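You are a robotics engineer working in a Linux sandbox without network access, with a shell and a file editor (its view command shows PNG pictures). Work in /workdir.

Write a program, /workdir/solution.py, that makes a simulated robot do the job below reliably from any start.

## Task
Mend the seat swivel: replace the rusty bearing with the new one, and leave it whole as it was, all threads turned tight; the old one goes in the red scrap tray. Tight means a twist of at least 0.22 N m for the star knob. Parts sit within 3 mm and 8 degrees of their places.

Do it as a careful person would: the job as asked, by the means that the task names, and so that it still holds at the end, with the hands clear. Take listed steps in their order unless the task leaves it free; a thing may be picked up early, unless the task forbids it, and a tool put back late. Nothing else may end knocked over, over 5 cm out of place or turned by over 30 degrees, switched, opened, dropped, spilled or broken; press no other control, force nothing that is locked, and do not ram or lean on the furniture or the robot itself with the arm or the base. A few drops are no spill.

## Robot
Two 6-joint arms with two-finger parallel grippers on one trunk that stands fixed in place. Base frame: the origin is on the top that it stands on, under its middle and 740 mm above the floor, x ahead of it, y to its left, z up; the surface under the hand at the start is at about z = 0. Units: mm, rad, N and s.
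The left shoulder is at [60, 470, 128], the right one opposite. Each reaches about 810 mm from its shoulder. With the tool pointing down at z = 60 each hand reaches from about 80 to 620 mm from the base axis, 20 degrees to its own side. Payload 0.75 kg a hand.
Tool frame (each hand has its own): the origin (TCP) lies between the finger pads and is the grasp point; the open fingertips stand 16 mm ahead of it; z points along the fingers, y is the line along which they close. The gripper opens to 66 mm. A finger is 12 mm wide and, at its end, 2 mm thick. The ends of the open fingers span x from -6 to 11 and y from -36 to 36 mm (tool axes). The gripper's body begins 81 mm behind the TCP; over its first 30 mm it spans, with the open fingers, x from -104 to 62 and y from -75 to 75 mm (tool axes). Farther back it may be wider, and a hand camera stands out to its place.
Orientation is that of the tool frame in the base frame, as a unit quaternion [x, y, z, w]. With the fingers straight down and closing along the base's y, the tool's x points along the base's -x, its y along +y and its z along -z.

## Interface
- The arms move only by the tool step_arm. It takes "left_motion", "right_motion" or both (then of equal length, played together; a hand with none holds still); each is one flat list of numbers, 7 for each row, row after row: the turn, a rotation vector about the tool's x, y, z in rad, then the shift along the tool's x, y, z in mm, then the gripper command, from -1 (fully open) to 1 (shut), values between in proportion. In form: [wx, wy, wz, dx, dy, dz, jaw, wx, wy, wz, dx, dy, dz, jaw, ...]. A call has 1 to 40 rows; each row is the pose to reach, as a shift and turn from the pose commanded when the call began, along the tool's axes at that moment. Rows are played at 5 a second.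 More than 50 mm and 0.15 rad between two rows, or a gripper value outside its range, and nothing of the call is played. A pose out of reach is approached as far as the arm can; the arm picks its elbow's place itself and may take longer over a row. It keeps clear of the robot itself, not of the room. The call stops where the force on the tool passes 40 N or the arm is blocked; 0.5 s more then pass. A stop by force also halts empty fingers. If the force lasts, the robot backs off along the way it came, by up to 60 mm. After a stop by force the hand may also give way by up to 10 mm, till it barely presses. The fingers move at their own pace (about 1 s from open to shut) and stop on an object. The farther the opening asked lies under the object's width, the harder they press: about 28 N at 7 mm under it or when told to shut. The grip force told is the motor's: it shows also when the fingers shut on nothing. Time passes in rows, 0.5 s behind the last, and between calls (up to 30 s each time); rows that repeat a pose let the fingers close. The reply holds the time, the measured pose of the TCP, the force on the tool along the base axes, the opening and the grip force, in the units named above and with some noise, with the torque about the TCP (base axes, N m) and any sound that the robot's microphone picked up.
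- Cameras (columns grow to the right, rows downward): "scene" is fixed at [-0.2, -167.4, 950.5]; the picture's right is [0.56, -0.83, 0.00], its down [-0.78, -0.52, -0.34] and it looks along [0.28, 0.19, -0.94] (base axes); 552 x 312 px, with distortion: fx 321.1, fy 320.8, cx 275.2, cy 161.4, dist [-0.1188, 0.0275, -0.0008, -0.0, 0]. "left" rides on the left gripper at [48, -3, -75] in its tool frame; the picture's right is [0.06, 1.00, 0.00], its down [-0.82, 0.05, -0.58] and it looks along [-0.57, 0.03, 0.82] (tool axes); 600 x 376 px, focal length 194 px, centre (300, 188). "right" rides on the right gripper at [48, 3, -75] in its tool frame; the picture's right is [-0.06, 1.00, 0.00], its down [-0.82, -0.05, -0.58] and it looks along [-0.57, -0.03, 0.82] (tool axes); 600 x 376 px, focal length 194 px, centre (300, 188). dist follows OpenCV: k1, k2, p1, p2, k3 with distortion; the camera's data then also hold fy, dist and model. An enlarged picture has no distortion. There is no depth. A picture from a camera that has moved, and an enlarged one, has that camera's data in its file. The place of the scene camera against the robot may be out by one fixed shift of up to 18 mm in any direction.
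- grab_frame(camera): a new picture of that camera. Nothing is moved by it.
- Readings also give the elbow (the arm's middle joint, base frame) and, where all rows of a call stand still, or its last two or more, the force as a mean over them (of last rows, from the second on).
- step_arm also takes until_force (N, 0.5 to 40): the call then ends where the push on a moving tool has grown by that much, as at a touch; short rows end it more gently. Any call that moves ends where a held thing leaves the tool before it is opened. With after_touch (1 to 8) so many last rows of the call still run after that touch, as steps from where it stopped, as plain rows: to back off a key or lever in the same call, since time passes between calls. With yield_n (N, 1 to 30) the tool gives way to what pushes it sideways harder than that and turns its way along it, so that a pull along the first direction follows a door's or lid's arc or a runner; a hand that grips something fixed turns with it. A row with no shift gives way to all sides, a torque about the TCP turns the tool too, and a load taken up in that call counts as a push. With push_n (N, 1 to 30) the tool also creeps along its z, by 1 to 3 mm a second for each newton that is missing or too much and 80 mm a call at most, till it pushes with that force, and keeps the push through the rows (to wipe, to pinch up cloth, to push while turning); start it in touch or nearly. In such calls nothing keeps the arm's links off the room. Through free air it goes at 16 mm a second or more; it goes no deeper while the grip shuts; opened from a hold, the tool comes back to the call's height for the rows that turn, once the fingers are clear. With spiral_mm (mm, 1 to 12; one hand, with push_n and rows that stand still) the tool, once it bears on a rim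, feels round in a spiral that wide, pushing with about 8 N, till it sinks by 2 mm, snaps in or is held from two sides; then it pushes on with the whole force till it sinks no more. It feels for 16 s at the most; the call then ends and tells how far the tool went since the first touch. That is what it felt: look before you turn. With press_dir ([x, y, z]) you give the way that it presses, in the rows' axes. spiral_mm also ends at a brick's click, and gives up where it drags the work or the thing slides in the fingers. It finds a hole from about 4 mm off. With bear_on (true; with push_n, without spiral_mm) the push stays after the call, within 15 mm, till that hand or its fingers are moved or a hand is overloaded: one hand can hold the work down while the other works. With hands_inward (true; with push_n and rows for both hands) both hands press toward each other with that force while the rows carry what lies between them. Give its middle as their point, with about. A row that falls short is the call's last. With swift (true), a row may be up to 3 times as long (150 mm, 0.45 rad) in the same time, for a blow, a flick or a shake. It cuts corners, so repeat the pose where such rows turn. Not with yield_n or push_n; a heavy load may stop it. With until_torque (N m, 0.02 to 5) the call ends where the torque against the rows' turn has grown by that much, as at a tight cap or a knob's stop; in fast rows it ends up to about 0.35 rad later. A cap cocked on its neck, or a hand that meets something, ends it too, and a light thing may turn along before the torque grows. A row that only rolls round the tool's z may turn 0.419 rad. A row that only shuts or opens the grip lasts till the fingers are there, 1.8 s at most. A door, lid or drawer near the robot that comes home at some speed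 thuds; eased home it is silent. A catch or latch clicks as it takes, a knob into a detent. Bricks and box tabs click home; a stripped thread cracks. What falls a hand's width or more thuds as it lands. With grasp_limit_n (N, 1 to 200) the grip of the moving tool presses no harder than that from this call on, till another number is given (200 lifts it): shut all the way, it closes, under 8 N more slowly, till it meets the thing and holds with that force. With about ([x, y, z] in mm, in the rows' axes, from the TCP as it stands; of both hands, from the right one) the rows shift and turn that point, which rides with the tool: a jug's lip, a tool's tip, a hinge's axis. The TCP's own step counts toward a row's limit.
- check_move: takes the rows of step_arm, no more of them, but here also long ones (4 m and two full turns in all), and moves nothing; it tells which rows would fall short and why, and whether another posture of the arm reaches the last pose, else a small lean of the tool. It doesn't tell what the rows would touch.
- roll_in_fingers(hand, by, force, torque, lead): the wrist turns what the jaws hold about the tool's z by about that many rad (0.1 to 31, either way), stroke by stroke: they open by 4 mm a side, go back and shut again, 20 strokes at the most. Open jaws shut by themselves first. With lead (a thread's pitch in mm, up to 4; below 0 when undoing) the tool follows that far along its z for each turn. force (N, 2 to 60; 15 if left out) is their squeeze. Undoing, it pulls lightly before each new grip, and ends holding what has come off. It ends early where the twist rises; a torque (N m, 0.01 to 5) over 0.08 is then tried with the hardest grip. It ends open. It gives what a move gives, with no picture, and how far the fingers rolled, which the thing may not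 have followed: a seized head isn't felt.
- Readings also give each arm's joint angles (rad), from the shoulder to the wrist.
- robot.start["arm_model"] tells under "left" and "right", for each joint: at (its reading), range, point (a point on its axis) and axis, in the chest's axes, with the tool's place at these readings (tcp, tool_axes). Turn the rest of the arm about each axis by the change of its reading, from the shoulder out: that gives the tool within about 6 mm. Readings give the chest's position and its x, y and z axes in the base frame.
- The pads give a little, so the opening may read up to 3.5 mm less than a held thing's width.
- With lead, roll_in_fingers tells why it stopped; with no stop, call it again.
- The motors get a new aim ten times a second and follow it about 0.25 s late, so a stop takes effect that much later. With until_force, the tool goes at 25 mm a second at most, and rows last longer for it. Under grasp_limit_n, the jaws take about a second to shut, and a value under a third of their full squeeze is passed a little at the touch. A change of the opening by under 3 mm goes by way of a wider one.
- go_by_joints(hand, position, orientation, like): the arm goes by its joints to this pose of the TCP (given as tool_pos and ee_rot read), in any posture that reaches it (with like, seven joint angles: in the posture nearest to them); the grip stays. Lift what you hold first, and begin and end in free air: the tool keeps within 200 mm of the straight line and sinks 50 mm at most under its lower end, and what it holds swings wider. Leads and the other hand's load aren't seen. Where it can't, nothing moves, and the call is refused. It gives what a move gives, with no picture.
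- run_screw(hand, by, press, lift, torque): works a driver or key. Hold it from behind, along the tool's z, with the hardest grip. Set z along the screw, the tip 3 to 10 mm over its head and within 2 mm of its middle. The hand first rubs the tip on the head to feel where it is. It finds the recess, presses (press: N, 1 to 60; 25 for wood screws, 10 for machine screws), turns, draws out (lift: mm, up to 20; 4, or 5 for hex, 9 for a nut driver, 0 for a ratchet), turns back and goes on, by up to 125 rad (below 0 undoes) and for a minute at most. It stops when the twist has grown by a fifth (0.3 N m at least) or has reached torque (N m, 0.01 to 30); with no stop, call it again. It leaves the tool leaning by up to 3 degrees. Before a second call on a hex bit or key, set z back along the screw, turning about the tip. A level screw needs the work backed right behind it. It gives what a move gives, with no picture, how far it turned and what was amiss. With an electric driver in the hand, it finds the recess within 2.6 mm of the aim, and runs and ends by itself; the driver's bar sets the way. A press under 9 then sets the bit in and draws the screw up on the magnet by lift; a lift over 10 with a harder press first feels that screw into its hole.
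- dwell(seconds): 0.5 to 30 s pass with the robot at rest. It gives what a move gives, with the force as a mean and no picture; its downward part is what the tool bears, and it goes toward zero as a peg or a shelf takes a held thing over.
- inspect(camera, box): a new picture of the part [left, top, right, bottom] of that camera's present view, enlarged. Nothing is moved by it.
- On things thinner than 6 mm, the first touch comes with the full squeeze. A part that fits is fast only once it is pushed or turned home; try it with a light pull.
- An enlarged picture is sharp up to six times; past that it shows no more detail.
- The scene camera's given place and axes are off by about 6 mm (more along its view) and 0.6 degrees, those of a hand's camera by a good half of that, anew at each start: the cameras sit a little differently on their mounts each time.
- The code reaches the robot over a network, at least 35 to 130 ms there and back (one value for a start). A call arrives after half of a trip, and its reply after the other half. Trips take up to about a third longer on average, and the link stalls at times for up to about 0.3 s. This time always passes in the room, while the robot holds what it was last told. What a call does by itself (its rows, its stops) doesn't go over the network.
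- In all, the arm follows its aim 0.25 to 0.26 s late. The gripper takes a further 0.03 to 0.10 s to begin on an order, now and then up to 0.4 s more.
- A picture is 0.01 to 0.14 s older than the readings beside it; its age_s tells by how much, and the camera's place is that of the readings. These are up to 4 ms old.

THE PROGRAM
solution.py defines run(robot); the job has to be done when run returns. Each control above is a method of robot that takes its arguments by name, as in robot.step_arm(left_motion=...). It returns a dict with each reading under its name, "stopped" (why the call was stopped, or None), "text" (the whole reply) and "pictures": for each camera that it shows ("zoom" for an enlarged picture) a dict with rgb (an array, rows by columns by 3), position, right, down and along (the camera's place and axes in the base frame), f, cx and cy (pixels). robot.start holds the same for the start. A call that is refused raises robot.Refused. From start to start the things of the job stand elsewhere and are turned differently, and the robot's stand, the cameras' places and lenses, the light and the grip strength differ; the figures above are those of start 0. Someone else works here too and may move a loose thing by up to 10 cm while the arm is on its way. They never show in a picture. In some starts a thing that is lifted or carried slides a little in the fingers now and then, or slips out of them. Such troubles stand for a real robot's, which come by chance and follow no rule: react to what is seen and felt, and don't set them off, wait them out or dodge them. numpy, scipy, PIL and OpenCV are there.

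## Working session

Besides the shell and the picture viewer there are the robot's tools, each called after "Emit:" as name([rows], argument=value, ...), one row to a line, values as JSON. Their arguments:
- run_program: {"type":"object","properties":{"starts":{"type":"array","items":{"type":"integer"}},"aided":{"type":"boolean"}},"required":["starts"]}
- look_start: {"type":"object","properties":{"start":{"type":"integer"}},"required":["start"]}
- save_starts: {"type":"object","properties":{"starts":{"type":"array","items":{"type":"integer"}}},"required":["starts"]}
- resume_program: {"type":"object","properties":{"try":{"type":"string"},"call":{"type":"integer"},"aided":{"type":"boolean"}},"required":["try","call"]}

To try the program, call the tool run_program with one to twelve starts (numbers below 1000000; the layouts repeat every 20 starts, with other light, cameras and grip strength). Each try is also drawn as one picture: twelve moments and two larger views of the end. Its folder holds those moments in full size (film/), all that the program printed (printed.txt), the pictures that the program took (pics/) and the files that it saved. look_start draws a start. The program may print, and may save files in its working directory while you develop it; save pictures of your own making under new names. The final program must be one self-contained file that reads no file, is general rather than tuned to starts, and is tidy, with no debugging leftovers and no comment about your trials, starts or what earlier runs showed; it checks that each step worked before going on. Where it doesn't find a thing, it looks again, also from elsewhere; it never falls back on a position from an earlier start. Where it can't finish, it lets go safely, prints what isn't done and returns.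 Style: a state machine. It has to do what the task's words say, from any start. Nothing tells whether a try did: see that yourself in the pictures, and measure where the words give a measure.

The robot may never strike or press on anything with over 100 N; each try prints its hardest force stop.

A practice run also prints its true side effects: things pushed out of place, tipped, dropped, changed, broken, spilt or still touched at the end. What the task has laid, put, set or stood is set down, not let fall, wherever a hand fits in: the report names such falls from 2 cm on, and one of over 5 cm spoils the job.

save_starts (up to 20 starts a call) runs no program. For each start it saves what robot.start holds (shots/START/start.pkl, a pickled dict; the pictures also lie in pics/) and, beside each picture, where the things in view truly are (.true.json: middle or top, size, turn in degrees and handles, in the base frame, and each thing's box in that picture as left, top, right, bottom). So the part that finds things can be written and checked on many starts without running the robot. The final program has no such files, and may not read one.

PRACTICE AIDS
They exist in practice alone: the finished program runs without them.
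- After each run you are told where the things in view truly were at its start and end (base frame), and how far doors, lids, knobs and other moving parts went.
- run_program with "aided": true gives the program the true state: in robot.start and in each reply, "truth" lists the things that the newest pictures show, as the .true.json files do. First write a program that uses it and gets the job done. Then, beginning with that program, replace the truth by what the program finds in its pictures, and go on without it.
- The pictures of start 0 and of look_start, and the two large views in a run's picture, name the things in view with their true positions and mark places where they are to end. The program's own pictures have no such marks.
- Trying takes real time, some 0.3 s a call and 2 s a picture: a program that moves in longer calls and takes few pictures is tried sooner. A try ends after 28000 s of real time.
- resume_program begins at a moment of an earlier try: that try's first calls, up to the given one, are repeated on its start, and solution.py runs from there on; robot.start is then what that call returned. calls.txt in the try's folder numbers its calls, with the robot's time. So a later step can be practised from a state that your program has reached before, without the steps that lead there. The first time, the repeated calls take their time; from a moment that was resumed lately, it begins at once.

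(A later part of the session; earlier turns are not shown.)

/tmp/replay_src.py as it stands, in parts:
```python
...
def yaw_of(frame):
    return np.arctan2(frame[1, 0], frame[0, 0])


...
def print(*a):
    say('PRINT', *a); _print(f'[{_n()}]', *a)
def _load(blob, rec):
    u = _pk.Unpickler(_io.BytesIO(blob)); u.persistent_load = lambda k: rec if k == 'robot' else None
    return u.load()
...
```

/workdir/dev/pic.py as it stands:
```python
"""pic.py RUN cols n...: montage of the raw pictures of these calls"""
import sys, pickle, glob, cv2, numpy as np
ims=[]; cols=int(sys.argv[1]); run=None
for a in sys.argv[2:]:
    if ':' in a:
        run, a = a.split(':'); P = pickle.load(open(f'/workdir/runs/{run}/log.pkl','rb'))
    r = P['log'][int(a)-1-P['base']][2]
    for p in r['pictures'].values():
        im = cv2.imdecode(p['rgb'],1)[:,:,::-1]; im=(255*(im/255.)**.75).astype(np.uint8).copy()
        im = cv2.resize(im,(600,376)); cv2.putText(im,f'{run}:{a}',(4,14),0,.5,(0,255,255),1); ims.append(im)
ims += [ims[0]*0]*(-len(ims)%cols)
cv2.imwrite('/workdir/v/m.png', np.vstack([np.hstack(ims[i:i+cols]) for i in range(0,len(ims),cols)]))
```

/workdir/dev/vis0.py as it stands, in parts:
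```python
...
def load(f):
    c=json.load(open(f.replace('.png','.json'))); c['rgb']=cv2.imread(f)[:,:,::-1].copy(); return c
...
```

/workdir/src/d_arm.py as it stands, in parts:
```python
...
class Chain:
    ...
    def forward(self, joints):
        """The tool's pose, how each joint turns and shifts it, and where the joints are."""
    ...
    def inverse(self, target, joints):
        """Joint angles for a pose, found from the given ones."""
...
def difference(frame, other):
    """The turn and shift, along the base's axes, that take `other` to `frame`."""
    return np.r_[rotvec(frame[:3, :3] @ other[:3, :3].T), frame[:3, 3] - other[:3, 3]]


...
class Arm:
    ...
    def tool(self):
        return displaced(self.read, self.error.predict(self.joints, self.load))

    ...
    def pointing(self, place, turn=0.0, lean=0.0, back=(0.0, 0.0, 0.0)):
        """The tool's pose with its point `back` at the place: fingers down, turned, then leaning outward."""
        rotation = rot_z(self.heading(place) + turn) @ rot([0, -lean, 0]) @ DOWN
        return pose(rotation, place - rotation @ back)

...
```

Emit:
run_program(starts=[2,9,11,7,18,4,12,14,15,16,19,21])

```text
start 2: the program ran to its end; ended at 713 s after 493 calls; force stops 0; side effects: none; picture: runs/012_start2/film.png
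truly, at the start (base frame, mm): new bearing middle [216.0, 119.0, 8.0], turned 134.0 degrees; seat spider middle [349.0, -11.0, 86.0], turned -90.0 degrees; brass collar middle [349.0, -11.0, 105.0], turned -90.0 degrees; star knob middle [349.0, -12.0, 121.0], turned -90.0 degrees; rusty bearing middle [349.0, -11.0, 64.0], turned -90.0 degrees; scrap top [334.0, -232.0, 4.0], turned -107.0 degrees; swivel stand middle [349.0, -11.0, 60.0], turned -90.0 degrees; red scrap tray middle [334.0, -232.0, 15.0], turned -107.0 degrees; leaflet middle [616.0, 7.0, 133.0], turned -89.0 degrees
truly, at the end (base frame, mm): new bearing middle [348.0, -12.0, 64.0], turned 143.0 degrees; seat spider middle [347.0, -12.0, 86.0], turned -88.0 degrees; brass collar middle [348.0, -12.0, 105.0], turned -95.0 degrees; star knob middle [348.0, -11.0, 121.0], turned 57.0 degrees; rusty bearing middle [336.0, -231.0, 12.0], turned -134.0 degrees; scrap top [335.0, -232.0, 4.0], turned -107.0 degrees; red scrap tray middle [335.0, -232.0, 15.0], turned -107.0 degrees; yellow duster middle [278.0, 478.0, 25.0], its own corners [[383.0, 517.0, 5.0], [330.0, 433.0, 29.0], [223.0, 416.0, 39.0], [223.0, 545.0, 61.0]], 21% lying open; cloth tub middle [389.0, 474.0, 40.0], turned -90.0 degrees; green cloth middle [478.0, 483.0, 34.0], its own corners [[509.0, 480.0, 5.0], [454.0, 398.0, 7.0], [545.0, 405.0, 53.0], [494.0, 580.0, 62.0]], 26% lying open; orange t-shirt middle [407.0, -629.0, 44.0], its own corners (two of the hem, then the upper outer ends) [[414.0, -723.0, 3.0], [388.0, -618.0, 2.0], [533.0, -709.0, 12.0], [347.0, -697.0, 1.0]], the middle of its top edge [438.0, -519.0, 4.0], 12% lying open; swivel stand middle [347.0, -12.0, 60.0], turned -88.0 degrees
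[493] The swivel is mended.
[493] real 983 cpu 45 sim 713.4 pics 103

start 9: the program ran to its end; ended at 2505 s after 2141 calls; force stops 0; side effects: none; picture: runs/012_start9/film.png
truly, at the start (base frame, mm): new bearing middle [239.0, 138.0, 8.0], turned -140.0 degrees; seat spider middle [349.0, -11.0, 86.0], turned -90.0 degrees; brass collar middle [349.0, -11.0, 105.0], turned -90.0 degrees; star knob middle [349.0, -12.0, 121.0], turned -90.0 degrees; rusty bearing middle [349.0, -11.0, 64.0], turned -90.0 degrees; scrap top [318.0, -282.0, 4.0], turned -109.0 degrees; red scrap tray middle [318.0, -282.0, 15.0], turned -109.0 degrees; swivel stand middle [349.0, -11.0, 60.0], turned -90.0 degrees; leaflet middle [624.0, 12.0, 133.0], turned -92.0 degrees
truly, at the end (base frame, mm): new bearing middle [239.0, 138.0, 8.0], turned -140.0 degrees; seat spider middle [159.0, -113.0, 14.0], turned -104.0 degrees; brass collar middle [191.0, -255.0, 5.0], turned -97.0 degrees; star knob middle [169.0, 48.0, 12.0], turned -64.0 degrees; rusty bearing middle [104.0, -244.0, 8.0], turned -52.0 degrees; scrap top [318.0, -282.0, 4.0], turned -109.0 degrees; red scrap tray middle [318.0, -282.0, 15.0], turned -109.0 degrees; yellow duster middle [278.0, 478.0, 25.0], its own corners [[383.0, 517.0, 5.0], [331.0, 433.0, 29.0], [223.0, 416.0, 39.0], [223.0, 545.0, 61.0]], 21% lying open; cloth tub middle [389.0, 474.0, 40.0], turned -90.0 degrees; swivel stand middle [349.0, -11.0, 60.0], turned -90.0 degrees; green cloth middle [478.0, 483.0, 34.0], its own corners [[509.0, 479.0, 5.0], [455.0, 398.0, 7.0], [545.0, 405.0, 53.0], [495.0, 580.0, 62.0]], 26% lying open; care tray middle [379.0, -356.0, -233.0], turned -90.0 degrees
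[240] Setback: the arm was stopped
[357] Setback: the rusty bearing is no longer in the fingers
[410] Setback: the arm was stopped
[721] Setback: the arm was stopped
[988] Setback: the arm was stopped
[1146] Setback: the rusty bearing has shifted in the fingers
[2141] Setback: the arm was stopped
[2141] real 2456 cpu 117 sim 2505.1 pics 532

start 11: the program did not end by itself; ended at 30242 s after 24116 calls; force stops 1, the hardest at 40 N; side effects: sw rusty is still touched; picture: runs/012_start11/film.png
truly, at the start (base frame, mm): new bearing middle [246.0, 164.0, 8.0], turned -126.0 degrees; seat spider middle [349.0, -11.0, 86.0], turned -90.0 degrees; brass collar middle [349.0, -11.0, 105.0], turned -90.0 degrees; star knob middle [349.0, -12.0, 121.0], turned -90.0 degrees; rusty bearing middle [349.0, -11.0, 64.0], turned -90.0 degrees; scrap top [382.0, -239.0, 4.0], turned -74.0 degrees; swivel stand middle [349.0, -11.0, 60.0], turned -90.0 degrees; red scrap tray middle [382.0, -239.0, 15.0], turned -74.0 degrees; leaflet middle [622.0, -9.0, 133.0], turned -91.0 degrees
truly, at the end (base frame, mm): new bearing middle [246.0, 164.0, 8.0], turned -126.0 degrees; seat spider middle [178.0, -99.0, 14.0], turned -116.0 degrees; brass collar middle [239.0, -266.0, 5.0], turned -119.0 degrees; star knob middle [164.0, 17.0, 12.0], turned 142.0 degrees; rusty bearing middle [118.0, -246.0, 31.0], turned -100.0 degrees; scrap top [382.0, -239.0, 4.0], turned -74.0 degrees; red scrap tray middle [382.0, -239.0, 15.0], turned -74.0 degrees; yellow duster middle [278.0, 478.0, 25.0], its own corners [[383.0, 517.0, 5.0], [330.0, 433.0, 29.0], [223.0, 416.0, 39.0], [223.0, 545.0, 61.0]], 21% lying open; cloth tub middle [389.0,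 474.0, 40.0], turned -90.0 degrees; swivel stand middle [350.0, -10.0, 60.0], turned -111.0 degrees; green cloth middle [478.0, 483.0, 34.0], its own corners [[509.0, 480.0, 5.0], [454.0, 398.0, 7.0], [545.0, 405.0, 53.0], [494.0, 580.0, 62.0]], 26% lying open; care tray middle [379.0, -356.0, -233.0], turned -90.0 degrees
[119] Setback: the arm was stopped

start 7: the program ran to its end; ended at 756 s after 502 calls; force stops 0; side effects: none; picture: runs/012_start7/film.png
truly, at the start (base frame, mm): new bearing middle [356.0, 173.0, 8.0], turned -56.0 degrees; seat spider middle [349.0, -11.0, 86.0], turned -90.0 degrees; brass collar middle [349.0, -11.0, 105.0], turned -90.0 degrees; star knob middle [349.0, -12.0, 121.0], turned -90.0 degrees; rusty bearing middle [349.0, -11.0, 64.0], turned -90.0 degrees; scrap top [384.0, -261.0, 4.0], turned -60.0 degrees; red scrap tray middle [384.0, -261.0, 15.0], turned -60.0 degrees; swivel stand middle [349.0, -11.0, 60.0], turned -90.0 degrees; leaflet middle [619.0, -30.0, 133.0], turned -85.0 degrees; yellow duster middle [278.0, 478.0, 25.0], its own corners [[383.0, 517.0, 5.0], [330.0, 433.0, 29.0], [223.0, 416.0, 39.0], [223.0, 545.0, 61.0]], 21% lying open; cloth tub middle [389.0, 474.0, 40.0], turned -90.0 degrees
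truly, at the end (base frame, mm): new bearing middle [349.0, -11.0, 64.0], turned -72.0 degrees; seat spider middle [349.0, -10.0, 86.0], turned -91.0 degrees; brass collar middle [349.0, -10.0, 105.0], turned -100.0 degrees; star knob middle [349.0, -9.0, 121.0], turned 56.0 degrees; rusty bearing middle [382.0, -257.0, 12.0], turned -114.0 degrees; scrap top [384.0, -261.0, 4.0], turned -60.0 degrees; yellow duster middle [278.0, 478.0, 25.0], its own corners [[383.0, 517.0, 5.0], [330.0, 433.0, 29.0], [223.0, 416.0, 39.0], [223.0, 545.0, 61.0]], 21% lying open; red scrap tray middle [384.0, -261.0, 15.0], turned -60.0 degrees; cloth tub middle [389.0, 474.0, 40.0], turned -90.0 degrees; green cloth middle [478.0, 483.0, 34.0], its own corners [[509.0, 480.0, 5.0], [454.0, 398.0, 7.0], [545.0, 405.0, 53.0], [494.0, 580.0, 62.0]], 26% lying open; swivel stand middle [349.0, -10.0, 60.0], turned -90.0 degrees; orange t-shirt middle [407.0, -629.0, 44.0], its own corners (two of the hem, then the upper outer ends) [[414.0, -723.0, 3.0], [388.0, -618.0, 2.0], [533.0, -709.0, 12.0], [347.0, -697.0, 1.0]], the middle of its top edge [438.0, -519.0, 4.0], 12% lying open
[502] The swivel is mended.
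[502] real 986 cpu 46 sim 756.1 pics 107

start 18: the program ran to its end; ended at 733 s after 511 calls; force stops 0; side effects: none; picture: runs/012_start18/film.png
truly, at the start (base frame, mm): new bearing middle [210.0, 144.0, 8.0], turned -44.0 degrees; seat spider middle [349.0, -11.0, 86.0], turned -90.0 degrees; brass collar middle [349.0, -11.0, 105.0], turned -90.0 degrees; star knob middle [349.0, -12.0, 121.0], turned -90.0 degrees; rusty bearing middle [349.0, -11.0, 64.0], turned -90.0 degrees; scrap top [316.0, -258.0, 4.0], turned -108.0 degrees; swivel stand middle [349.0, -11.0, 60.0], turned -90.0 degrees; red scrap tray middle [316.0, -258.0, 15.0], turned -108.0 degrees; leaflet middle [614.0, -6.0, 133.0], turned -84.0 degrees
truly, at the end (base frame, mm): new bearing middle [348.0, -10.0, 64.0], turned -38.0 degrees; seat spider middle [350.0, -11.0, 86.0], turned -90.0 degrees; brass collar middle [349.0, -10.0, 105.0], turned -100.0 degrees; star knob middle [350.0, -10.0, 121.0], turned 60.0 degrees; rusty bearing middle [319.0, -252.0, 12.0], turned -135.0 degrees; scrap top [316.0, -258.0, 4.0], turned -108.0 degrees; red scrap tray middle [316.0, -258.0, 15.0], turned -108.0 degrees; yellow duster middle [278.0, 478.0, 25.0], its own corners [[383.0, 517.0, 5.0], [330.0, 433.0, 29.0], [223.0, 416.0, 39.0], [223.0, 545.0, 61.0]], 21% lying open; cloth tub middle [389.0, 474.0, 40.0], turned -90.0 degrees; green cloth middle [478.0, 483.0, 34.0], its own corners [[509.0, 480.0, 5.0], [454.0, 398.0, 7.0], [545.0, 405.0, 53.0], [494.0, 580.0, 62.0]], 26% lying open; swivel stand middle [349.0, -11.0, 60.0], turned -90.0 degrees; orange t-shirt middle [407.0, -629.0, 44.0], its own corners (two of the hem, then the upper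 outer ends) [[414.0, -723.0, 3.0], [388.0, -618.0, 2.0], [533.0, -709.0, 12.0], [347.0, -697.0, 1.0]], the middle of its top edge [438.0, -519.0, 4.0], 12% lying open
[511] The swivel is mended.
[511] real 951 cpu 44 sim 733.4 pics 106

start 4: the program ran to its end; ended at 3274 s after 2637 calls; force stops 0; side effects: none; picture: runs/012_start4/film.png
truly, at the start (base frame, mm): new bearing middle [225.0, 12.0, 8.0], turned 80.0 degrees; seat spider middle [349.0, -11.0, 86.0], turned -90.0 degrees; brass collar middle [349.0, -11.0, 105.0], turned -90.0 degrees; star knob middle [349.0, -12.0, 121.0], turned -90.0 degrees; rusty bearing middle [349.0, -11.0, 64.0], turned -90.0 degrees; scrap top [387.0, -242.0, 4.0], turned -64.0 degrees; swivel stand middle [349.0, -11.0, 60.0], turned -90.0 degrees; red scrap tray middle [387.0, -242.0, 15.0], turned -64.0 degrees; leaflet middle [628.0, -35.0, 133.0], turned -91.0 degrees
truly, at the end (base frame, mm): new bearing middle [225.0, 12.0, 8.0], turned 80.0 degrees; seat spider middle [163.0, -138.0, 14.0], turned -115.0 degrees; brass collar middle [123.0, 6.0, 5.0], turned -79.0 degrees; star knob middle [250.0, -267.0, 12.0], turned -106.0 degrees; rusty bearing middle [220.0, 121.0, 8.0], turned -56.0 degrees; scrap top [387.0, -242.0, 4.0], turned -64.0 degrees; swivel stand middle [349.0, -11.0, 60.0], turned -90.0 degrees; red scrap tray middle [387.0, -242.0, 15.0], turned -64.0 degrees; yellow duster middle [278.0, 478.0, 25.0], its own corners [[383.0, 517.0, 5.0], [331.0, 433.0, 29.0], [223.0, 416.0, 39.0], [223.0, 545.0, 61.0]], 21% lying open; cloth tub middle [389.0, 474.0, 40.0], turned -90.0 degrees; leaflet middle [628.0, -35.0, 133.0], turned -91.0 degrees; orange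 t-shirt middle [406.0, -629.0, 44.0], its own corners (two of the hem, then the upper outer ends) [[414.0, -723.0, 3.0], [388.0, -619.0, 2.0], [533.0, -710.0, 12.0], [347.0, -697.0, 1.0]], the middle of its top edge [438.0, -519.0, 4.0], 12% lying open
[256] Setback: the arm was stopped
[716] Setback: the arm was stopped
[811] Setback: the arm was stopped
[1047] Setback: the arm was stopped
[1761] Setback: the arm was stopped
[2033] Setback: the arm was stopped
[2637] Setback: the arm was stopped
[2637] real 3053 cpu 134 sim 3274.2 pics 572

start 12: the program ran to its end; ended at 958 s after 798 calls; force stops 0; side effects: none; picture: runs/012_start12/film.png
truly, at the start (base frame, mm): new bearing middle [326.0, 144.0, 8.0], turned -174.0 degrees; seat spider middle [349.0, -11.0, 86.0], turned -90.0 degrees; brass collar middle [349.0, -11.0, 105.0], turned -90.0 degrees; star knob middle [349.0, -12.0, 121.0], turned -90.0 degrees; rusty bearing middle [349.0, -11.0, 64.0], turned -90.0 degrees; scrap top [364.0, -230.0, 4.0], turned -88.0 degrees; red scrap tray middle [364.0, -230.0, 15.0], turned -88.0 degrees; swivel stand middle [349.0, -11.0, 60.0], turned -90.0 degrees; leaflet middle [614.0, -15.0, 133.0], turned -95.0 degrees
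truly, at the end (base frame, mm): new bearing middle [349.0, -12.0, 64.0], turned 177.0 degrees; seat spider middle [350.0, -10.0, 86.0], turned -90.0 degrees; brass collar middle [349.0, -11.0, 105.0], turned -99.0 degrees; star knob middle [224.0, -250.0, 18.0], turned -131.0 degrees; rusty bearing middle [360.0, -222.0, 12.0], turned -108.0 degrees; scrap top [364.0, -229.0, 4.0], turned -88.0 degrees; red scrap tray middle [364.0, -229.0, 15.0], turned -88.0 degrees; swivel stand middle [349.0, -11.0, 60.0], turned -90.0 degrees; cloth tub middle [389.0, 474.0, 40.0], turned -90.0 degrees; orange t-shirt middle [407.0, -629.0, 44.0], its own corners (two of the hem, then the upper outer ends) [[414.0, -723.0, 3.0], [388.0, -618.0, 2.0], [533.0, -709.0, 12.0], [347.0, -697.0, 1.0]], the middle of its top edge [438.0, -519.0, 4.0], 12% lying open
[397] Setback: the arm was stopped
[463] Setback: the star knob is not to be seen
[530] Setback: the star knob is not to be seen
[596] Setback: the star knob is not to be seen
[662] Setback: the star knob is not to be seen
[729] Setback: the star knob is not to be seen
[798] Setback: the star knob is not to be seen
[798] real 1175 cpu 75 sim 957.3 pics 286

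start 14: the program ran to its end; ended at 702 s after 498 calls; force stops 0; side effects: none; picture: runs/012_start14/film.png
truly, at the start (base frame, mm): new bearing middle [309.0, 146.0, 8.0], turned 9.0 degrees; seat spider middle [349.0, -11.0, 86.0], turned -90.0 degrees; brass collar middle [349.0, -11.0, 105.0], turned -90.0 degrees; star knob middle [349.0, -12.0, 121.0], turned -90.0 degrees; rusty bearing middle [349.0, -11.0, 64.0], turned -90.0 degrees; scrap top [354.0, -272.0, 4.0], turned -105.0 degrees; swivel stand middle [349.0, -11.0, 60.0], turned -90.0 degrees; red scrap tray middle [354.0, -272.0, 15.0], turned -105.0 degrees; leaflet middle [623.0, -42.0, 133.0], turned -96.0 degrees
truly, at the end (base frame, mm): new bearing middle [349.0, -12.0, 64.0], turned 2.0 degrees; seat spider middle [349.0, -10.0, 86.0], turned -90.0 degrees; brass collar middle [349.0, -12.0, 105.0], turned -82.0 degrees; star knob middle [350.0, -10.0, 121.0], turned 58.0 degrees; rusty bearing middle [351.0, -263.0, 12.0], turned -141.0 degrees; scrap top [354.0, -272.0, 4.0], turned -105.0 degrees; red scrap tray middle [354.0, -272.0, 15.0], turned -105.0 degrees; yellow duster middle [278.0, 478.0, 25.0], its own corners [[383.0, 517.0, 5.0], [331.0, 433.0, 29.0], [223.0, 416.0, 39.0], [223.0, 545.0, 61.0]], 21% lying open; cloth tub middle [389.0, 474.0, 40.0], turned -90.0 degrees; green cloth middle [478.0, 483.0, 34.0], its own corners [[509.0, 479.0, 5.0], [455.0, 398.0, 7.0], [545.0, 405.0, 53.0], [495.0, 580.0, 62.0]], 26% lying open; swivel stand middle [349.0, -11.0, 60.0], turned -90.0 degrees; orange t-shirt middle [406.0, -629.0, 44.0], its own corners (two of the hem, then the upper outer ends) [[414.0, -723.0, 3.0], [388.0,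 -619.0, 2.0], [533.0, -710.0, 12.0], [347.0, -697.0, 1.0]], the middle of its top edge [438.0, -519.0, 4.0], 12% lying open
[498] The swivel is mended.
[498] real 971 cpu 45 sim 702.0 pics 106

start 15: the program ran to its end; ended at 773 s after 521 calls; force stops 0; side effects: none; picture: runs/012_start15/film.png
truly, at the start (base frame, mm): new bearing middle [348.0, 132.0, 8.0], turned -168.0 degrees; seat spider middle [349.0, -11.0, 86.0], turned -90.0 degrees; brass collar middle [349.0, -11.0, 105.0], turned -90.0 degrees; star knob middle [349.0, -12.0, 121.0], turned -90.0 degrees; rusty bearing middle [349.0, -11.0, 64.0], turned -90.0 degrees; scrap top [317.0, -261.0, 4.0], turned -96.0 degrees; swivel stand middle [349.0, -11.0, 60.0], turned -90.0 degrees; red scrap tray middle [317.0, -261.0, 15.0], turned -96.0 degrees; leaflet middle [631.0, 1.0, 133.0], turned -84.0 degrees
truly, at the end (base frame, mm): new bearing middle [349.0, -11.0, 64.0], turned -176.0 degrees; seat spider middle [350.0, -11.0, 86.0], turned -90.0 degrees; brass collar middle [349.0, -10.0, 105.0], turned -102.0 degrees; star knob middle [350.0, -10.0, 121.0], turned 55.0 degrees; rusty bearing middle [316.0, -261.0, 12.0], turned -111.0 degrees; scrap top [314.0, -258.0, 4.0], turned -96.0 degrees; red scrap tray middle [314.0, -258.0, 15.0], turned -96.0 degrees; cloth tub middle [389.0, 474.0, 40.0], turned -90.0 degrees; green cloth middle [478.0, 483.0, 34.0], its own corners [[509.0, 479.0, 5.0], [455.0, 398.0, 7.0], [545.0, 405.0, 53.0], [495.0, 580.0, 62.0]], 26% lying open; swivel stand middle [349.0, -11.0, 60.0], turned -90.0 degrees; orange t-shirt middle [406.0, -629.0, 44.0], its own corners (two of the hem, then the upper outer ends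) [[414.0, -723.0, 3.0], [388.0, -619.0, 2.0], [533.0, -710.0, 12.0], [347.0, -697.0, 1.0]], the middle of its top edge [438.0, -519.0, 4.0], 12% lying open
[521] The swivel is mended.
[521] real 1048 cpu 47 sim 773.3 pics 110

start 16: the program ran to its end; ended at 705 s after 494 calls; force stops 0; side effects: none; picture: runs/012_start16/film.png
truly, at the start (base frame, mm): new bearing middle [266.0, 201.0, 8.0], turned 63.0 degrees; seat spider middle [349.0, 39.0, 86.0], turned -90.0 degrees; brass collar middle [349.0, 39.0, 105.0], turned -90.0 degrees; star knob middle [349.0, 38.0, 121.0], turned -90.0 degrees; rusty bearing middle [349.0, 39.0, 64.0], turned -90.0 degrees; scrap top [384.0, -204.0, 4.0], turned -103.0 degrees; red scrap tray middle [384.0, -204.0, 15.0], turned -103.0 degrees; swivel stand middle [349.0, 39.0, 60.0], turned -90.0 degrees; leaflet middle [636.0, 77.0, 133.0], turned -94.0 degrees; yellow duster middle [278.0, 528.0, 25.0], its own corners [[382.0, 567.0, 5.0], [330.0, 483.0, 29.0], [223.0, 466.0, 39.0], [223.0, 595.0, 61.0]], 21% lying open; cloth tub middle [389.0, 524.0, 40.0], turned -90.0 degrees
truly, at the end (base frame, mm): new bearing middle [351.0, 42.0, 64.0], turned 59.0 degrees; seat spider middle [351.0, 42.0, 86.0], turned -88.0 degrees; brass collar middle [351.0, 42.0, 105.0], turned -85.0 degrees; star knob middle [352.0, 43.0, 121.0], turned 19.0 degrees; rusty bearing middle [379.0, -213.0, 12.0], turned -167.0 degrees; scrap top [381.0, -208.0, 4.0], turned -103.0 degrees; red scrap tray middle [381.0, -208.0, 15.0], turned -103.0 degrees; yellow duster middle [278.0, 528.0, 25.0], its own corners [[382.0, 567.0, 5.0], [330.0, 483.0, 29.0], [223.0, 466.0, 39.0], [223.0, 595.0, 61.0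]], 21% lying open; orange t-shirt middle [407.0, -579.0, 44.0], its own corners (two of the hem, then the upper outer ends) [[414.0, -673.0, 3.0], [388.0, -568.0, 2.0], [533.0, -659.0, 12.0], [347.0, -647.0, 1.0]], the middle of its top edge [438.0, -469.0, 4.0], 12% lying open; cloth tub middle [389.0, 524.0, 40.0], turned -90.0 degrees; swivel stand middle [350.0, 42.0, 60.0], turned -88.0 degrees; green cloth middle [478.0, 533.0, 34.0], its own corners [[509.0, 530.0, 5.0], [454.0, 448.0, 7.0], [545.0, 455.0, 53.0], [494.0, 630.0, 62.0]], 26% lying open
[494] The swivel is mended.
[494] real 993 cpu 47 sim 705.0 pics 107

start 19: the program ran to its end; ended at 658 s after 464 calls; force stops 0; side effects: none; picture: runs/012_start19/film.png
truly, at the start (base frame, mm): new bearing middle [345.0, 180.0, 8.0], turned -180.0 degrees; seat spider middle [349.0, 39.0, 86.0], turned -90.0 degrees; brass collar middle [349.0, 39.0, 105.0], turned -90.0 degrees; star knob middle [349.0, 38.0, 121.0], turned -90.0 degrees; rusty bearing middle [349.0, 39.0, 64.0], turned -90.0 degrees; scrap top [343.0, -190.0, 4.0], turned -60.0 degrees; red scrap tray middle [343.0, -190.0, 15.0], turned -60.0 degrees; swivel stand middle [349.0, 39.0, 60.0], turned -90.0 degrees; leaflet middle [645.0, 44.0, 133.0], turned -88.0 degrees
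truly, at the end (base frame, mm): new bearing middle [350.0, 39.0, 64.0], turned 169.0 degrees; seat spider middle [350.0, 39.0, 86.0], turned -90.0 degrees; brass collar middle [349.0, 38.0, 105.0], turned -79.0 degrees; star knob middle [350.0, 39.0, 121.0], turned 14.0 degrees; rusty bearing middle [339.0, -187.0, 12.0], turned -104.0 degrees; scrap top [338.0, -190.0, 4.0], turned -59.0 degrees; red scrap tray middle [338.0, -190.0, 15.0], turned -59.0 degrees; yellow duster middle [278.0, 528.0, 25.0], its own corners [[383.0, 567.0, 5.0], [331.0, 483.0, 29.0], [223.0, 466.0, 39.0], [223.0, 595.0, 61.0]], 21% lying open; cloth tub middle [389.0, 524.0, 40.0], turned -90.0 degrees; swivel stand middle [349.0, 39.0, 60.0], turned -90.0 degrees; orange t-shirt middle [406.0, -579.0, 44.0], its own corners (two of the hem, then the upper outer ends) [[414.0, -673.0, 3.0], [388.0, -569.0, 2.0], [533.0, -660.0, 12.0], [347.0, -647.0, 1.0]], the middle of its top edge [438.0, -469.0, 4.0], 12% lying open; green cloth middle [478.0, 533.0, 34.0], its own corners [[509.0, 529.0, 5.0], [455.0, 448.0, 7.0], [545.0, 455.0, 53.0], [495.0, 630.0, 62.0]], 26% lying open
[464] The swivel is mended.
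[464] real 913 cpu 45 sim 657.8 pics 105

start 21: the program ran to its end; ended at 674 s after 477 calls; force stops 0; side effects: none; picture: runs/012_start21/film.png
truly, at the start (base frame, mm): new bearing middle [434.0, 145.0, 8.0], turned -83.0 degrees; seat spider middle [349.0, -11.0, 86.0], turned -90.0 degrees; brass collar middle [349.0, -11.0, 105.0], turned -90.0 degrees; star knob middle [349.0, -12.0, 121.0], turned -90.0 degrees; rusty bearing middle [349.0, -11.0, 64.0], turned -90.0 degrees; scrap top [368.0, -249.0, 4.0], turned -93.0 degrees; swivel stand middle [349.0, -11.0, 60.0], turned -90.0 degrees; red scrap tray middle [368.0, -249.0, 15.0], turned -93.0 degrees; leaflet middle [639.0, 8.0, 133.0], turned -89.0 degrees
truly, at the end (base frame, mm): new bearing middle [349.0, -11.0, 64.0], turned -103.0 degrees; seat spider middle [350.0, -10.0, 86.0], turned -90.0 degrees; brass collar middle [349.0, -10.0, 105.0], turned -102.0 degrees; star knob middle [350.0, -10.0, 121.0], turned 52.0 degrees; rusty bearing middle [362.0, -245.0, 12.0], turned -112.0 degrees; scrap top [364.0, -247.0, 4.0], turned -92.0 degrees; yellow duster middle [278.0, 478.0, 25.0], its own corners [[383.0, 517.0, 5.0], [330.0, 433.0, 29.0], [223.0, 416.0, 39.0], [223.0, 545.0, 61.0]], 21% lying open; red scrap tray middle [364.0, -247.0, 15.0], turned -92.0 degrees; cloth tub middle [389.0, 474.0, 40.0], turned -90.0 degrees; green cloth middle [478.0, 483.0, 34.0], its own corners [[509.0, 480.0, 5.0], [454.0, 398.0, 7.0], [545.0, 405.0, 53.0], [494.0, 580.0, 62.0]], 26% lying open; swivel stand middle [349.0, -11.0, 60.0], turned -90.0 degrees; orange t-shirt middle [407.0, -629.0, 44.0], its own corners (two of the hem, then the upper outer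 ends) [[414.0, -723.0, 3.0], [388.0, -618.0, 2.0], [533.0, -709.0, 12.0], [347.0, -697.0, 1.0]], the middle of its top edge [438.0, -519.0, 4.0], 12% lying open
[477] The swivel is mended.
[477] real 957 cpu 46 sim 673.7 pics 105
```

```bash
cd /workdir; ls runs/012_start11 | head; du -sh runs/012_start11; df -h . | tail -1; grep -n "plan\|aim\|PRINT\|>>\|held" runs/012_start9/say.txt | cut -c1-170 | head -50
```

```text
calls.txt
f0001_001_fingers.jpg
f0003_002_fingers.jpg
f0004_003_find_stand.jpg
f0005_004_fingers.jpg
f0007_005_fingers.jpg
f0008_006_find_stand.jpg
f0010_007_scrap_tray.jpg
f0012_008_new_bearing.jpg
f0017_009_stand.jpg
1.6G	runs/012_start11
/dev/vda        252G  6.2G   75G   8% /
20:[19] plan star knob table strain 11.0 right [0. 0.]
106:[127] aim star knob table 0.0 [170.  40.   0.]
118:[143] plan brass collar table strain 4.3 right [4.11 6.86]
132:[160] aim brass collar table 0.0 [ 185. -260.    0.]
141:[172] plan spider table strain 6.5 right [0. 8.]
155:[191] aim spider table 0.0 [ 155. -120.    0.]
166:[205] plan rusty bearing tray strain 147.1 right [4.11 6.86]
167:[205] plan rusty bearing table strain 4.1 right [4.11 6.86]
181:[219] aim rusty bearing table 0.0 [  96. -240.    0.]
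190:[231] plan rusty bearing tray strain 141.0 right [4.12 6.85]
191:[231] plan rusty bearing table strain -2.0 right [4.12 6.85]
199:[240]   >> step_arm {} stopped in row 5 (right hand): the held thing left the tool; the commanded pose is now the measured one | stopped in row 5 (right hand): the he
200:[240] PRINT Setback: the arm was stopped
205:[244] plan rusty bearing tray strain 140.9 right [4.1  6.87]
206:[244] plan rusty bearing table strain -2.1 right [4.1  6.87]
216:[255] aim rusty bearing table 0.0 [  96. -240.    0.]
225:[265] plan rusty bearing tray strain 141.0 right [4.1  6.86]
226:[265] plan rusty bearing table strain -2.0 right [4.1  6.86]
236:[275] aim rusty bearing table 0.0 [  96. -240.    0.]
245:[285] plan rusty bearing tray strain 141.0 right [4.13 6.85]
246:[285] plan rusty bearing table strain -2.0 right [4.13 6.85]
256:[295] aim rusty bearing table 0.0 [  96. -240.    0.]
265:[305] plan rusty bearing tray strain 141.0 right [4.09 6.87]
266:[305] plan rusty bearing table strain -2.0 right [4.09 6.87]
276:[316] aim rusty bearing table 0.0 [  96. -240.    0.]
285:[327] plan rusty bearing tray strain 141.0 right [4.08 6.87]
286:[327] plan rusty bearing table strain -2.0 right [4.08 6.87]
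296:[337] aim rusty bearing table 0.0 [  96. -240.    0.]
305:[347] plan rusty bearing tray strain 141.0 right [4.08 6.87]
306:[347] plan rusty bearing table strain -2.0 right [4.08 6.87]
314:[357] PRINT Setback: the rusty bearing is no longer in the fingers
319:[360] plan rusty bearing tray strain 140.9 right [3.99 6.93]
320:[360] plan rusty bearing table strain -2.1 right [3.99 6.93]
330:[370] aim rusty bearing table 0.0 [  96. -240.    0.]
340:[381] plan rusty bearing tray strain 141.0 right [3.92 6.97]
341:[381] plan rusty bearing table strain -2.0 right [3.92 6.97]
351:[391] aim rusty bearing table 0.0 [  96. -240.    0.]
361:[402] plan rusty bearing tray strain 141.0 right [3.9  6.98]
362:[402] plan rusty bearing table strain -2.0 right [3.9  6.98]
370:[410]   >> step_arm {} stopped in row 5 (right hand): the held thing left the tool; the commanded pose is now the measured one | stopped in row 5 (right hand): the he
371:[410] PRINT Setback: the arm was stopped
376:[413] plan rusty bearing tray strain 140.9 right [3.87 7.  ]
377:[413] plan rusty bearing table strain -2.1 right [3.87 7.  ]
387:[424] aim rusty bearing table 0.0 [  96. -240.    0.]
396:[436] plan rusty bearing tray strain 141.0 right [3.88 6.99]
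397:[436] plan rusty bearing table strain -2.0 right [3.88 6.99]
407:[446] aim rusty bearing table 0.0 [  96. -240.    0.]
416:[456] plan rusty bearing tray strain 141.0 right [3.92 6.97]
417:[456] plan rusty bearing table strain -2.0 right [3.92 6.97]
427:[466] aim rusty bearing table 0.0 [  96. -240.    0.]
```

```bash
cd /workdir && grep  "plan\|aim\|PRINT\|>>\|held" runs/012_start4/say.txt | cut -c1-150 | head -36; echo; sed -n '/^\[39[0-9]\]/p;/^\[40[0-9]\]/p' runs/012_start12/say.txt | cut -c1-190
```

```text
[21] plan star knob table strain 18.8 right [0. 0.]
[124] aim star knob table 0.0 [ 270. -280.    0.]
[138] plan brass collar table strain 4.3 right [4.74 6.44]
[155] aim brass collar table 0.0 [125. -20.   0.]
[171] plan spider table strain 11.2 right [ 0.   14.18]
[187] aim spider table 0.0 [ 175. -160.    0.]
[202] plan rusty bearing tray strain 147.9 right [4.74 6.44]
[202] plan rusty bearing table strain 7.4 right [4.74 6.44]
[216] aim rusty bearing table 2.0 [156.  60.   0.]
[232] plan rusty bearing tray strain 146.8 right [4.75 6.43]
[232] plan rusty bearing table strain 3.7 left [-1.82 -7.79]
[240] plan rusty bearing tray strain 160.7 right [1.2 7.9]
[240] plan rusty bearing table strain 3.2 left [ 1.74 -7.8 ]
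[251] aim rusty bearing table 0.0 [176. 100.   0.]
[256]   >> step_arm {} stopped in row 8 (left hand): the held thing left the tool; the commanded pose is now the measured one | stopped in row 8 (left
[256] PRINT Setback: the arm was stopped
[260] plan rusty bearing tray strain 164.9 right [ 3.99 13.6 ]
[260] plan rusty bearing table strain 3.2 left [ 1.66 -7.82]
[273] aim rusty bearing table 0.0 [196. 100.   0.]
[288] plan rusty bearing tray strain 168.8 right [ 5.2  13.19]
[288] plan rusty bearing table strain 3.3 left [ 1.63 -7.83]
[299] aim rusty bearing table 0.0 [196. 100.   0.]
[312] plan rusty bearing tray strain 167.7 right [ 5.25 13.17]
[312] plan rusty bearing table strain 3.3 left [ 1.58 -7.84]
[323] aim rusty bearing table 0.0 [196. 100.   0.]
[336] plan rusty bearing tray strain 168.2 right [ 5.42 13.1 ]
[336] plan rusty bearing table strain 3.3 left [ 1.45 -7.86]
[346] aim rusty bearing table 0.0 [196. 100.   0.]
[359] plan rusty bearing tray strain 168.6 right [ 5.52 13.05]
[359] plan rusty bearing table strain 3.3 left [ 1.4  -7.87]
[371] aim rusty bearing table 0.0 [196. 100.   0.]
[384] plan rusty bearing tray strain 169.4 right [ 5.64 13.  ]
[384] plan rusty bearing table strain 3.3 left [ 1.35 -7.88]
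[395] aim rusty bearing table 0.0 [196. 100.   0.]
[408] plan rusty bearing tray strain 168.5 right [ 5.67 12.99]
[408] plan rusty bearing table strain 3.3 left [ 1.33 -7.88]

[390]   see star knob 213/216=0.99 tint [ 0.01 -0.08] off [ 0.14  0.8  -1.6 ] [-0.29 -0.25  0.  ]
[390] STATE grasp star knob post right t 544.5
[392] settle 1 [-0.22  0.15  0.1 ] [0.21 0.42 0.01] push 4.0
[393] shut star knob 38.1 [ 0.23 -0.25 -0.39]
[393] STATE lift star knob post right t 549.9
[396]   see star knob 179/180=0.99 tint [ 0.03 -0.05] off [-0.12  0.59 -0.76] [-0.23 -0.13 -0.03]
[396] STATE carry star knob post right t 552.6
[396] held star knob slide 0.4 z -0.4 tilt 0.003
[396] aim star knob post 18.8 [346.15 -19.29 109.5 ]
[397]   >> step_arm {} stopped in row 10 (right hand): the held thing left the tool; the commanded pose is now the measured one | stopped in row 10 (right hand): the held thing left the tool
[397] PRINT Setback: the arm was stopped
[397] STATE recover star knob post right t 555.5
[400] STATE take_stock star knob post right t 559.6
[401]   see star knob 52/206=0.25 tint [-0.   -0.07] off [-7.21 -5.44 -9.48] [ 0.03  0.09 -5.74]
[403]   see star knob 54/196=0.28 tint [-0.   -0.08] off [ 0.8  -0.4  -9.92] [ 0.06 -0.3  -4.22]
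[406]   see stand 211/220=0.96
[406] sight right innov [ 0.13 -0.09  0.  ] [-0.23 -0.06 -0.76] left [-0.1  -0.13 -0.46] J6 0.0
[407]   see star knob 61/237=0.26 tint [0.32 0.68] off [ 6.85 -5.09  1.16] [ 0.39  0.37 15.06]
[408]   see star knob 45/229=0.20 tint [0.3  0.61] off [ 4.34 -0.33 -6.59] [-0.1   0.43  6.81]
[409]   see star knob 0/0=0.00 tint [0. 0.] off [ -3.42 -18.35  -5.49] [ -0.    -0.   -10.22]
```

```bash
cd /workdir && find runs/012_start11 -name 'f*.jpg' -delete; rm -rf runs/012_start11/pics; du -sh runs/012_start11; cat > dev/snap.py <<'E'
import sys, glob, pickle, os
src = ''.join(open(f).read() for f in sorted(glob.glob('/workdir/src/*.py'))) + open('/workdir/dev/dbg.py').read()
open('/tmp/replay_src.py', 'w').write(src)
exec(compile(src, '/tmp/replay_src.py', 'exec'))
_OUT[0] = '/workdir/v/replay'; os.makedirs(_OUT[0], exist_ok=True)
def snap(run, call):
    past = pickle.load(open(glob.glob(f'/workdir/runs/{run}/log.pkl')[0], 'rb'))
    return _load(past['snap'][call], None)[0], past
E
python - <<'E'
exec(open('/workdir/dev/snap.py').read())
for r,c in (('012_start9',205),('012_start4',202),('012_start2',None),('012_start7',None)):
    past = pickle.load(open(f'/workdir/runs/{r}/log.pkl','rb'))
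    c=c or [k for k in sorted(past['snap']) if k>150][0]
    job=_load(past['snap'][c],None)[0]
    print(r,'tray',job.tray.frame[:3,3],np.degrees(yaw_of(job.tray.frame)),'new',job.new.frame[:3,3],'stand',job.stand[:3,3])
E
head -14 runs/012_start9/say.txt | cut -c1-140; head -16 runs/012_start4/say.txt | cut -c1-140; sed -n '100,135p' runs/012_start11/calls.txt | cut -c1-150
```

```text
4.0M	runs/012_start11
[0] 012_start9 tray [ 307.62 -296.57   11.06] 69.59463302117724 new [238.09 139.62  10.78] stand [348.84 -21.89  -0.  ]
[0] 012_start4 tray [ 399.19 -237.53   15.05] 119.07932240143776 new [223.54  -6.5    5.73] stand [350.08 -16.91  -0.  ]
[0] 012_start2 tray [ 316.21 -227.41    0.22] 70.3979332992139 new [214.9  129.65   9.39] stand [342.21  -7.05  -0.  ]
[0] 012_start7 tray [ 382.31 -249.84   -1.8 ] 120.44816666718035 new [349.57 184.55   9.97] stand [345.24  -2.46  -0.  ]
[0] STATE survey  None  t 0
[1]   see fingers 238/288=0.83 [ 4.81 -1.26 -2.16]
[3]   see fingers 288/288=1.00 [ 4.84 -1.31 -2.07]
[4]   see find stand 83/92=0.90
[5]   see fingers 279/289=0.97 [ 0.2  -3.49 -1.04]
[6]   see find stand 108/135=0.80
[6] sight left innov [-2.11  2.3  -0.75] [ 1.97  4.28 11.89] left [6.41 2.07 1.3 ] J6 -0.0
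[6] sight right innov [-1.37  0.29  0.71] [ 2.75 -3.57 11.39] left [1.85 2.32 2.09] J6 0.87
[6] stand [348.84 -21.89  -0.  ] -1.8850913650369179
[6] STATE find_things  None  t 2.9
[8]   see scrap tray 38/113=0.34 tint [1.01 0.12] off [-3.18  6.53  8.65] [-0.1   0.02 -1.06]
[10]   see scrap tray 196/248=0.79 tint [0.84 0.07] off [ 2.96  1.95 11.06] [ 0.76  0.8  -1.43]
[12]   see new bearing 183/198=0.92 tint [-0.09 -0.09] off [ 0.09  3.12 10.78] [-0.49 -0.51 -0.  ]
[17]   see stand 197/210=0.94
[0] STATE survey  None  t 0
[1]   see fingers 223/283=0.79 [ 6.33 -0.59 -3.42]
[3]   see fingers 284/284=1.00 [ 6.36 -0.61 -3.35]
[4]   see find stand 68/96=0.71
[5]   see fingers 281/289=0.97 [ 2.7   0.14 -1.13]
[6]   see find stand 105/143=0.73
[6] sight left innov [ 1.1   0.03 -0.9 ] [-6.46 14.84  3.06] left [-1.83  1.25 -1.27] J6 0.0
[6] sight right innov [-1.41  1.86  0.88] [ 12.7  -13.61  13.62] left [6.33 1.63 1.69] J6 0.87
[6] stand [350.08 -16.91  -0.  ] 3.7588515469888564
[6] STATE find_things  None  t 2.9
[8]   see scrap tray 151/186=0.81 tint [1.05 0.13] off [28.56 -3.53 15.05] [ 1.23  1.2  -1.11]
[10]   see new bearing 38/117=0.32 tint [0.25 0.09] off [ 2.36 -7.35  4.05] [-0.03  0.02 -0.  ]
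[11]   see new bearing 58/109=0.53 tint [ 0.12 -0.  ] off [11.33 -8.53  3.26] [ 0.06  0.09 -0.  ]
[12]   see new bearing 47/102=0.46 tint [0.05 0.03] off [  9.4  -10.11 -11.49] [0.16 0.35 0.  ]
[14]   see new bearing 204/219=0.93 tint [-0.04 -0.02] off [ 0.54 -3.5   5.73] [-0.6  -0.91  0.  ]
[19]   see stand 210/216=0.97
100 142.8 s inspect
101 143.0 s inspect
102 145.5 s step_arm
103 146.9 s step_arm
104 148.9 s step_arm
105 150.6 s step_arm
106 151.6 s step_arm
107 152.6 s step_arm
108 153.6 s step_arm
109 154.5 s step_arm
110 155.5 s step_arm
111 156.4 s step_arm
112 157.4 s step_arm
113 158.4 s step_arm
114 159.4 s step_arm
115 160.3 s step_arm
116 160.4 s inspect
117 163.3 s step_arm
118 164.8 s step_arm
119 165.8 s step_arm
120 167.3 s step_arm
121 168.6 s step_arm
122 169.5 s step_arm
123 169.6 s inspect
124 172.0 s step_arm
125 173.0 s step_arm
126 173.0 s grab_frame
127 175.7 s step_arm
128 176.7 s step_arm
129 176.7 s inspect
130 176.9 s inspect
131 179.3 s step_arm
132 180.2 s step_arm
133 180.3 s inspect
134 180.4 s inspect
135 184.3 s step_arm
```

```bash
cd /workdir && python - <<'E'
exec(open('/workdir/dev/snap.py').read())
job,past=snap('012_start12',400)
for a in job.arms: print(a.chain.limits.T, a.chain.hand, a.chain.bones, a.joints)
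arm=job.arms[1]
j0=arm.joints.copy()
print(arm.chain.zero)
for place in ([224,-250,18],[170,40,18],[300,-130,18],[150,-120,18],[420,-150,18]):
    print(place)
    for lean in (0.87,-0.7):
        row=[]
        for turn in np.radians(np.arange(-180,180,30)):
            T=arm.pointing(np.array(place,float),turn,lean,(2.5,0,10))
            s=arm.chain.inverse(arm.pointing(np.array(place,float)),j0)
            s[5]+= -turn*np.sign(arm.chain.axes[5]@arm.chain.tool[:3,2])
            j=arm.chain.inverse(T,np.clip(s,*arm.chain.limits.T))
            m=difference(T,arm.chain.forward(j)[0]); ok=np.linalg.norm(m*np.repeat([200,1],3))<1
            row.append('%d:%s'%(round(np.degrees(turn)),'%.1f/%.1f/%.1f'%tuple(j[3:]) if ok else '--'))
        print('  ',lean,' '.join(row))
E
python dev/pic.py 2 012_start12:401 402 403 413
```

```text
[0] [[-3.05 -1.82  0.03 -3.05 -1.83 -3.05]
 [ 3.05  1.22  3.11  3.05  2.2   3.05]] 199.7256618464437 605.9121027294743 [ 0.78 -0.46  1.98 -0.01  1.6  -0.01]
[0] [[-3.05 -1.82  0.03 -3.05 -1.83 -3.05]
 [ 3.05  1.22  3.11  3.05  2.2   3.05]] 199.7159482865602 605.929485681517 [ 0.89 -0.23  2.12 -0.01  1.31  0.5 ]
[0] [ 0.88  0.13  1.22 -0.    1.8   0.87]
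[0] [224, -250, 18]
[0]    0.87 -180:-- -150:-0.3/1.7/2.9 -120:-0.5/1.5/2.7 -90:-0.8/1.3/2.6 -60:-1.1/1.0/2.5 -30:-1.7/0.7/2.6 0:-0.0/-0.5/-0.0 30:1.7/0.7/-2.6 60:1.1/1.0/-2.5 90:0.8/1.3/-2.6 120:0.5/1.5/-2.7 150:0.3/1.7/-2.9
[0]    -0.7 -180:-- -150:1.4/0.6/0.9 -120:1.0/0.9/0.8 -90:0.7/1.1/0.7 -60:0.4/1.4/0.5 -30:0.2/1.5/0.3 0:0.0/1.6/-0.0 30:-0.2/1.5/-0.3 60:-0.4/1.4/-0.5 90:-0.7/1.1/-0.7 120:-1.0/0.9/-0.8 150:-1.4/0.6/-0.9
[0] [170, 40, 18]
[0]    0.87 -180:-- -150:-- -120:-- -90:-0.8/1.5/2.1 -60:-1.1/1.0/2.0 -30:-1.5/0.5/2.0 0:-0.0/-0.2/-0.0 30:1.5/0.5/-2.0 60:1.1/1.0/-2.0 90:0.8/1.5/-2.1 120:-- 150:--
[0]    -0.7 -180:-- -150:1.0/0.5/1.6 -120:0.9/1.0/1.3 -90:0.7/1.4/1.1 -60:-- -30:-- 0:-- 30:-- 60:-- 90:-0.7/1.4/-1.1 120:-0.9/1.0/-1.3 150:-1.0/0.5/-1.6
[0] [300, -130, 18]
[0]    0.87 -180:-- -150:-0.3/2.0/2.7 -120:-0.6/1.7/2.5 -90:-0.8/1.4/2.3 -60:-1.1/1.0/2.3 -30:-1.7/0.6/2.4 0:-0.0/-0.3/-0.0 30:1.7/0.6/-2.4 60:1.1/1.0/-2.3 90:0.8/1.4/-2.3 120:0.6/1.7/-2.5 150:0.3/2.0/-2.7
[0]    -0.7 -180:-- -150:1.3/0.5/1.2 -120:1.0/0.9/1.1 -90:0.7/1.3/0.9 -60:0.5/1.6/0.7 -30:0.3/1.8/0.4 0:0.0/1.9/-0.0 30:-0.3/1.8/-0.4 60:-0.5/1.6/-0.7 90:-0.7/1.3/-0.9 120:-1.0/0.9/-1.1 150:-1.3/0.5/-1.2
[0] [150, -120, 18]
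[0]    0.87 -180:-- -150:-0.3/1.9/2.8 -120:-0.5/1.6/2.6 -90:-0.8/1.3/2.4 -60:-1.2/1.0/2.4 -30:-1.8/0.6/2.5 0:-0.0/-0.4/-0.0 30:1.8/0.6/-2.5 60:1.2/1.0/-2.4 90:0.8/1.3/-2.4 120:0.5/1.6/-2.6 150:0.3/1.9/-2.8
[0]    -0.7 -180:-- -150:1.4/0.5/1.1 -120:1.0/0.9/1.0 -90:0.7/1.2/0.8 -60:0.5/1.5/0.6 -30:0.2/1.7/0.3 0:0.0/1.8/-0.0 30:-0.2/1.7/-0.3 60:-0.5/1.5/-0.6 90:-0.7/1.2/-0.8 120:-1.0/0.9/-1.0 150:-1.4/0.5/-1.1
[0] [420, -150, 18]
[0]    0.87 -180:-- -150:-- -120:-0.6/1.9/2.3 -90:-0.8/1.5/2.2 -60:-1.1/1.0/2.1 -30:-1.6/0.5/2.2 0:-0.0/-0.2/-0.0 30:1.6/0.5/-2.2 60:1.1/1.0/-2.1 90:0.8/1.5/-2.2 120:0.6/1.9/-2.3 150:--
[0]    -0.7 -180:-- -150:1.1/0.5/1.5 -120:0.9/0.9/1.2 -90:0.7/1.4/1.0 -60:0.5/1.8/0.8 -30:-- 0:-- 30:-- 60:-0.5/1.8/-0.8 90:-0.7/1.4/-1.0 120:-0.9/0.9/-1.2 150:-1.1/0.5/-1.5
```

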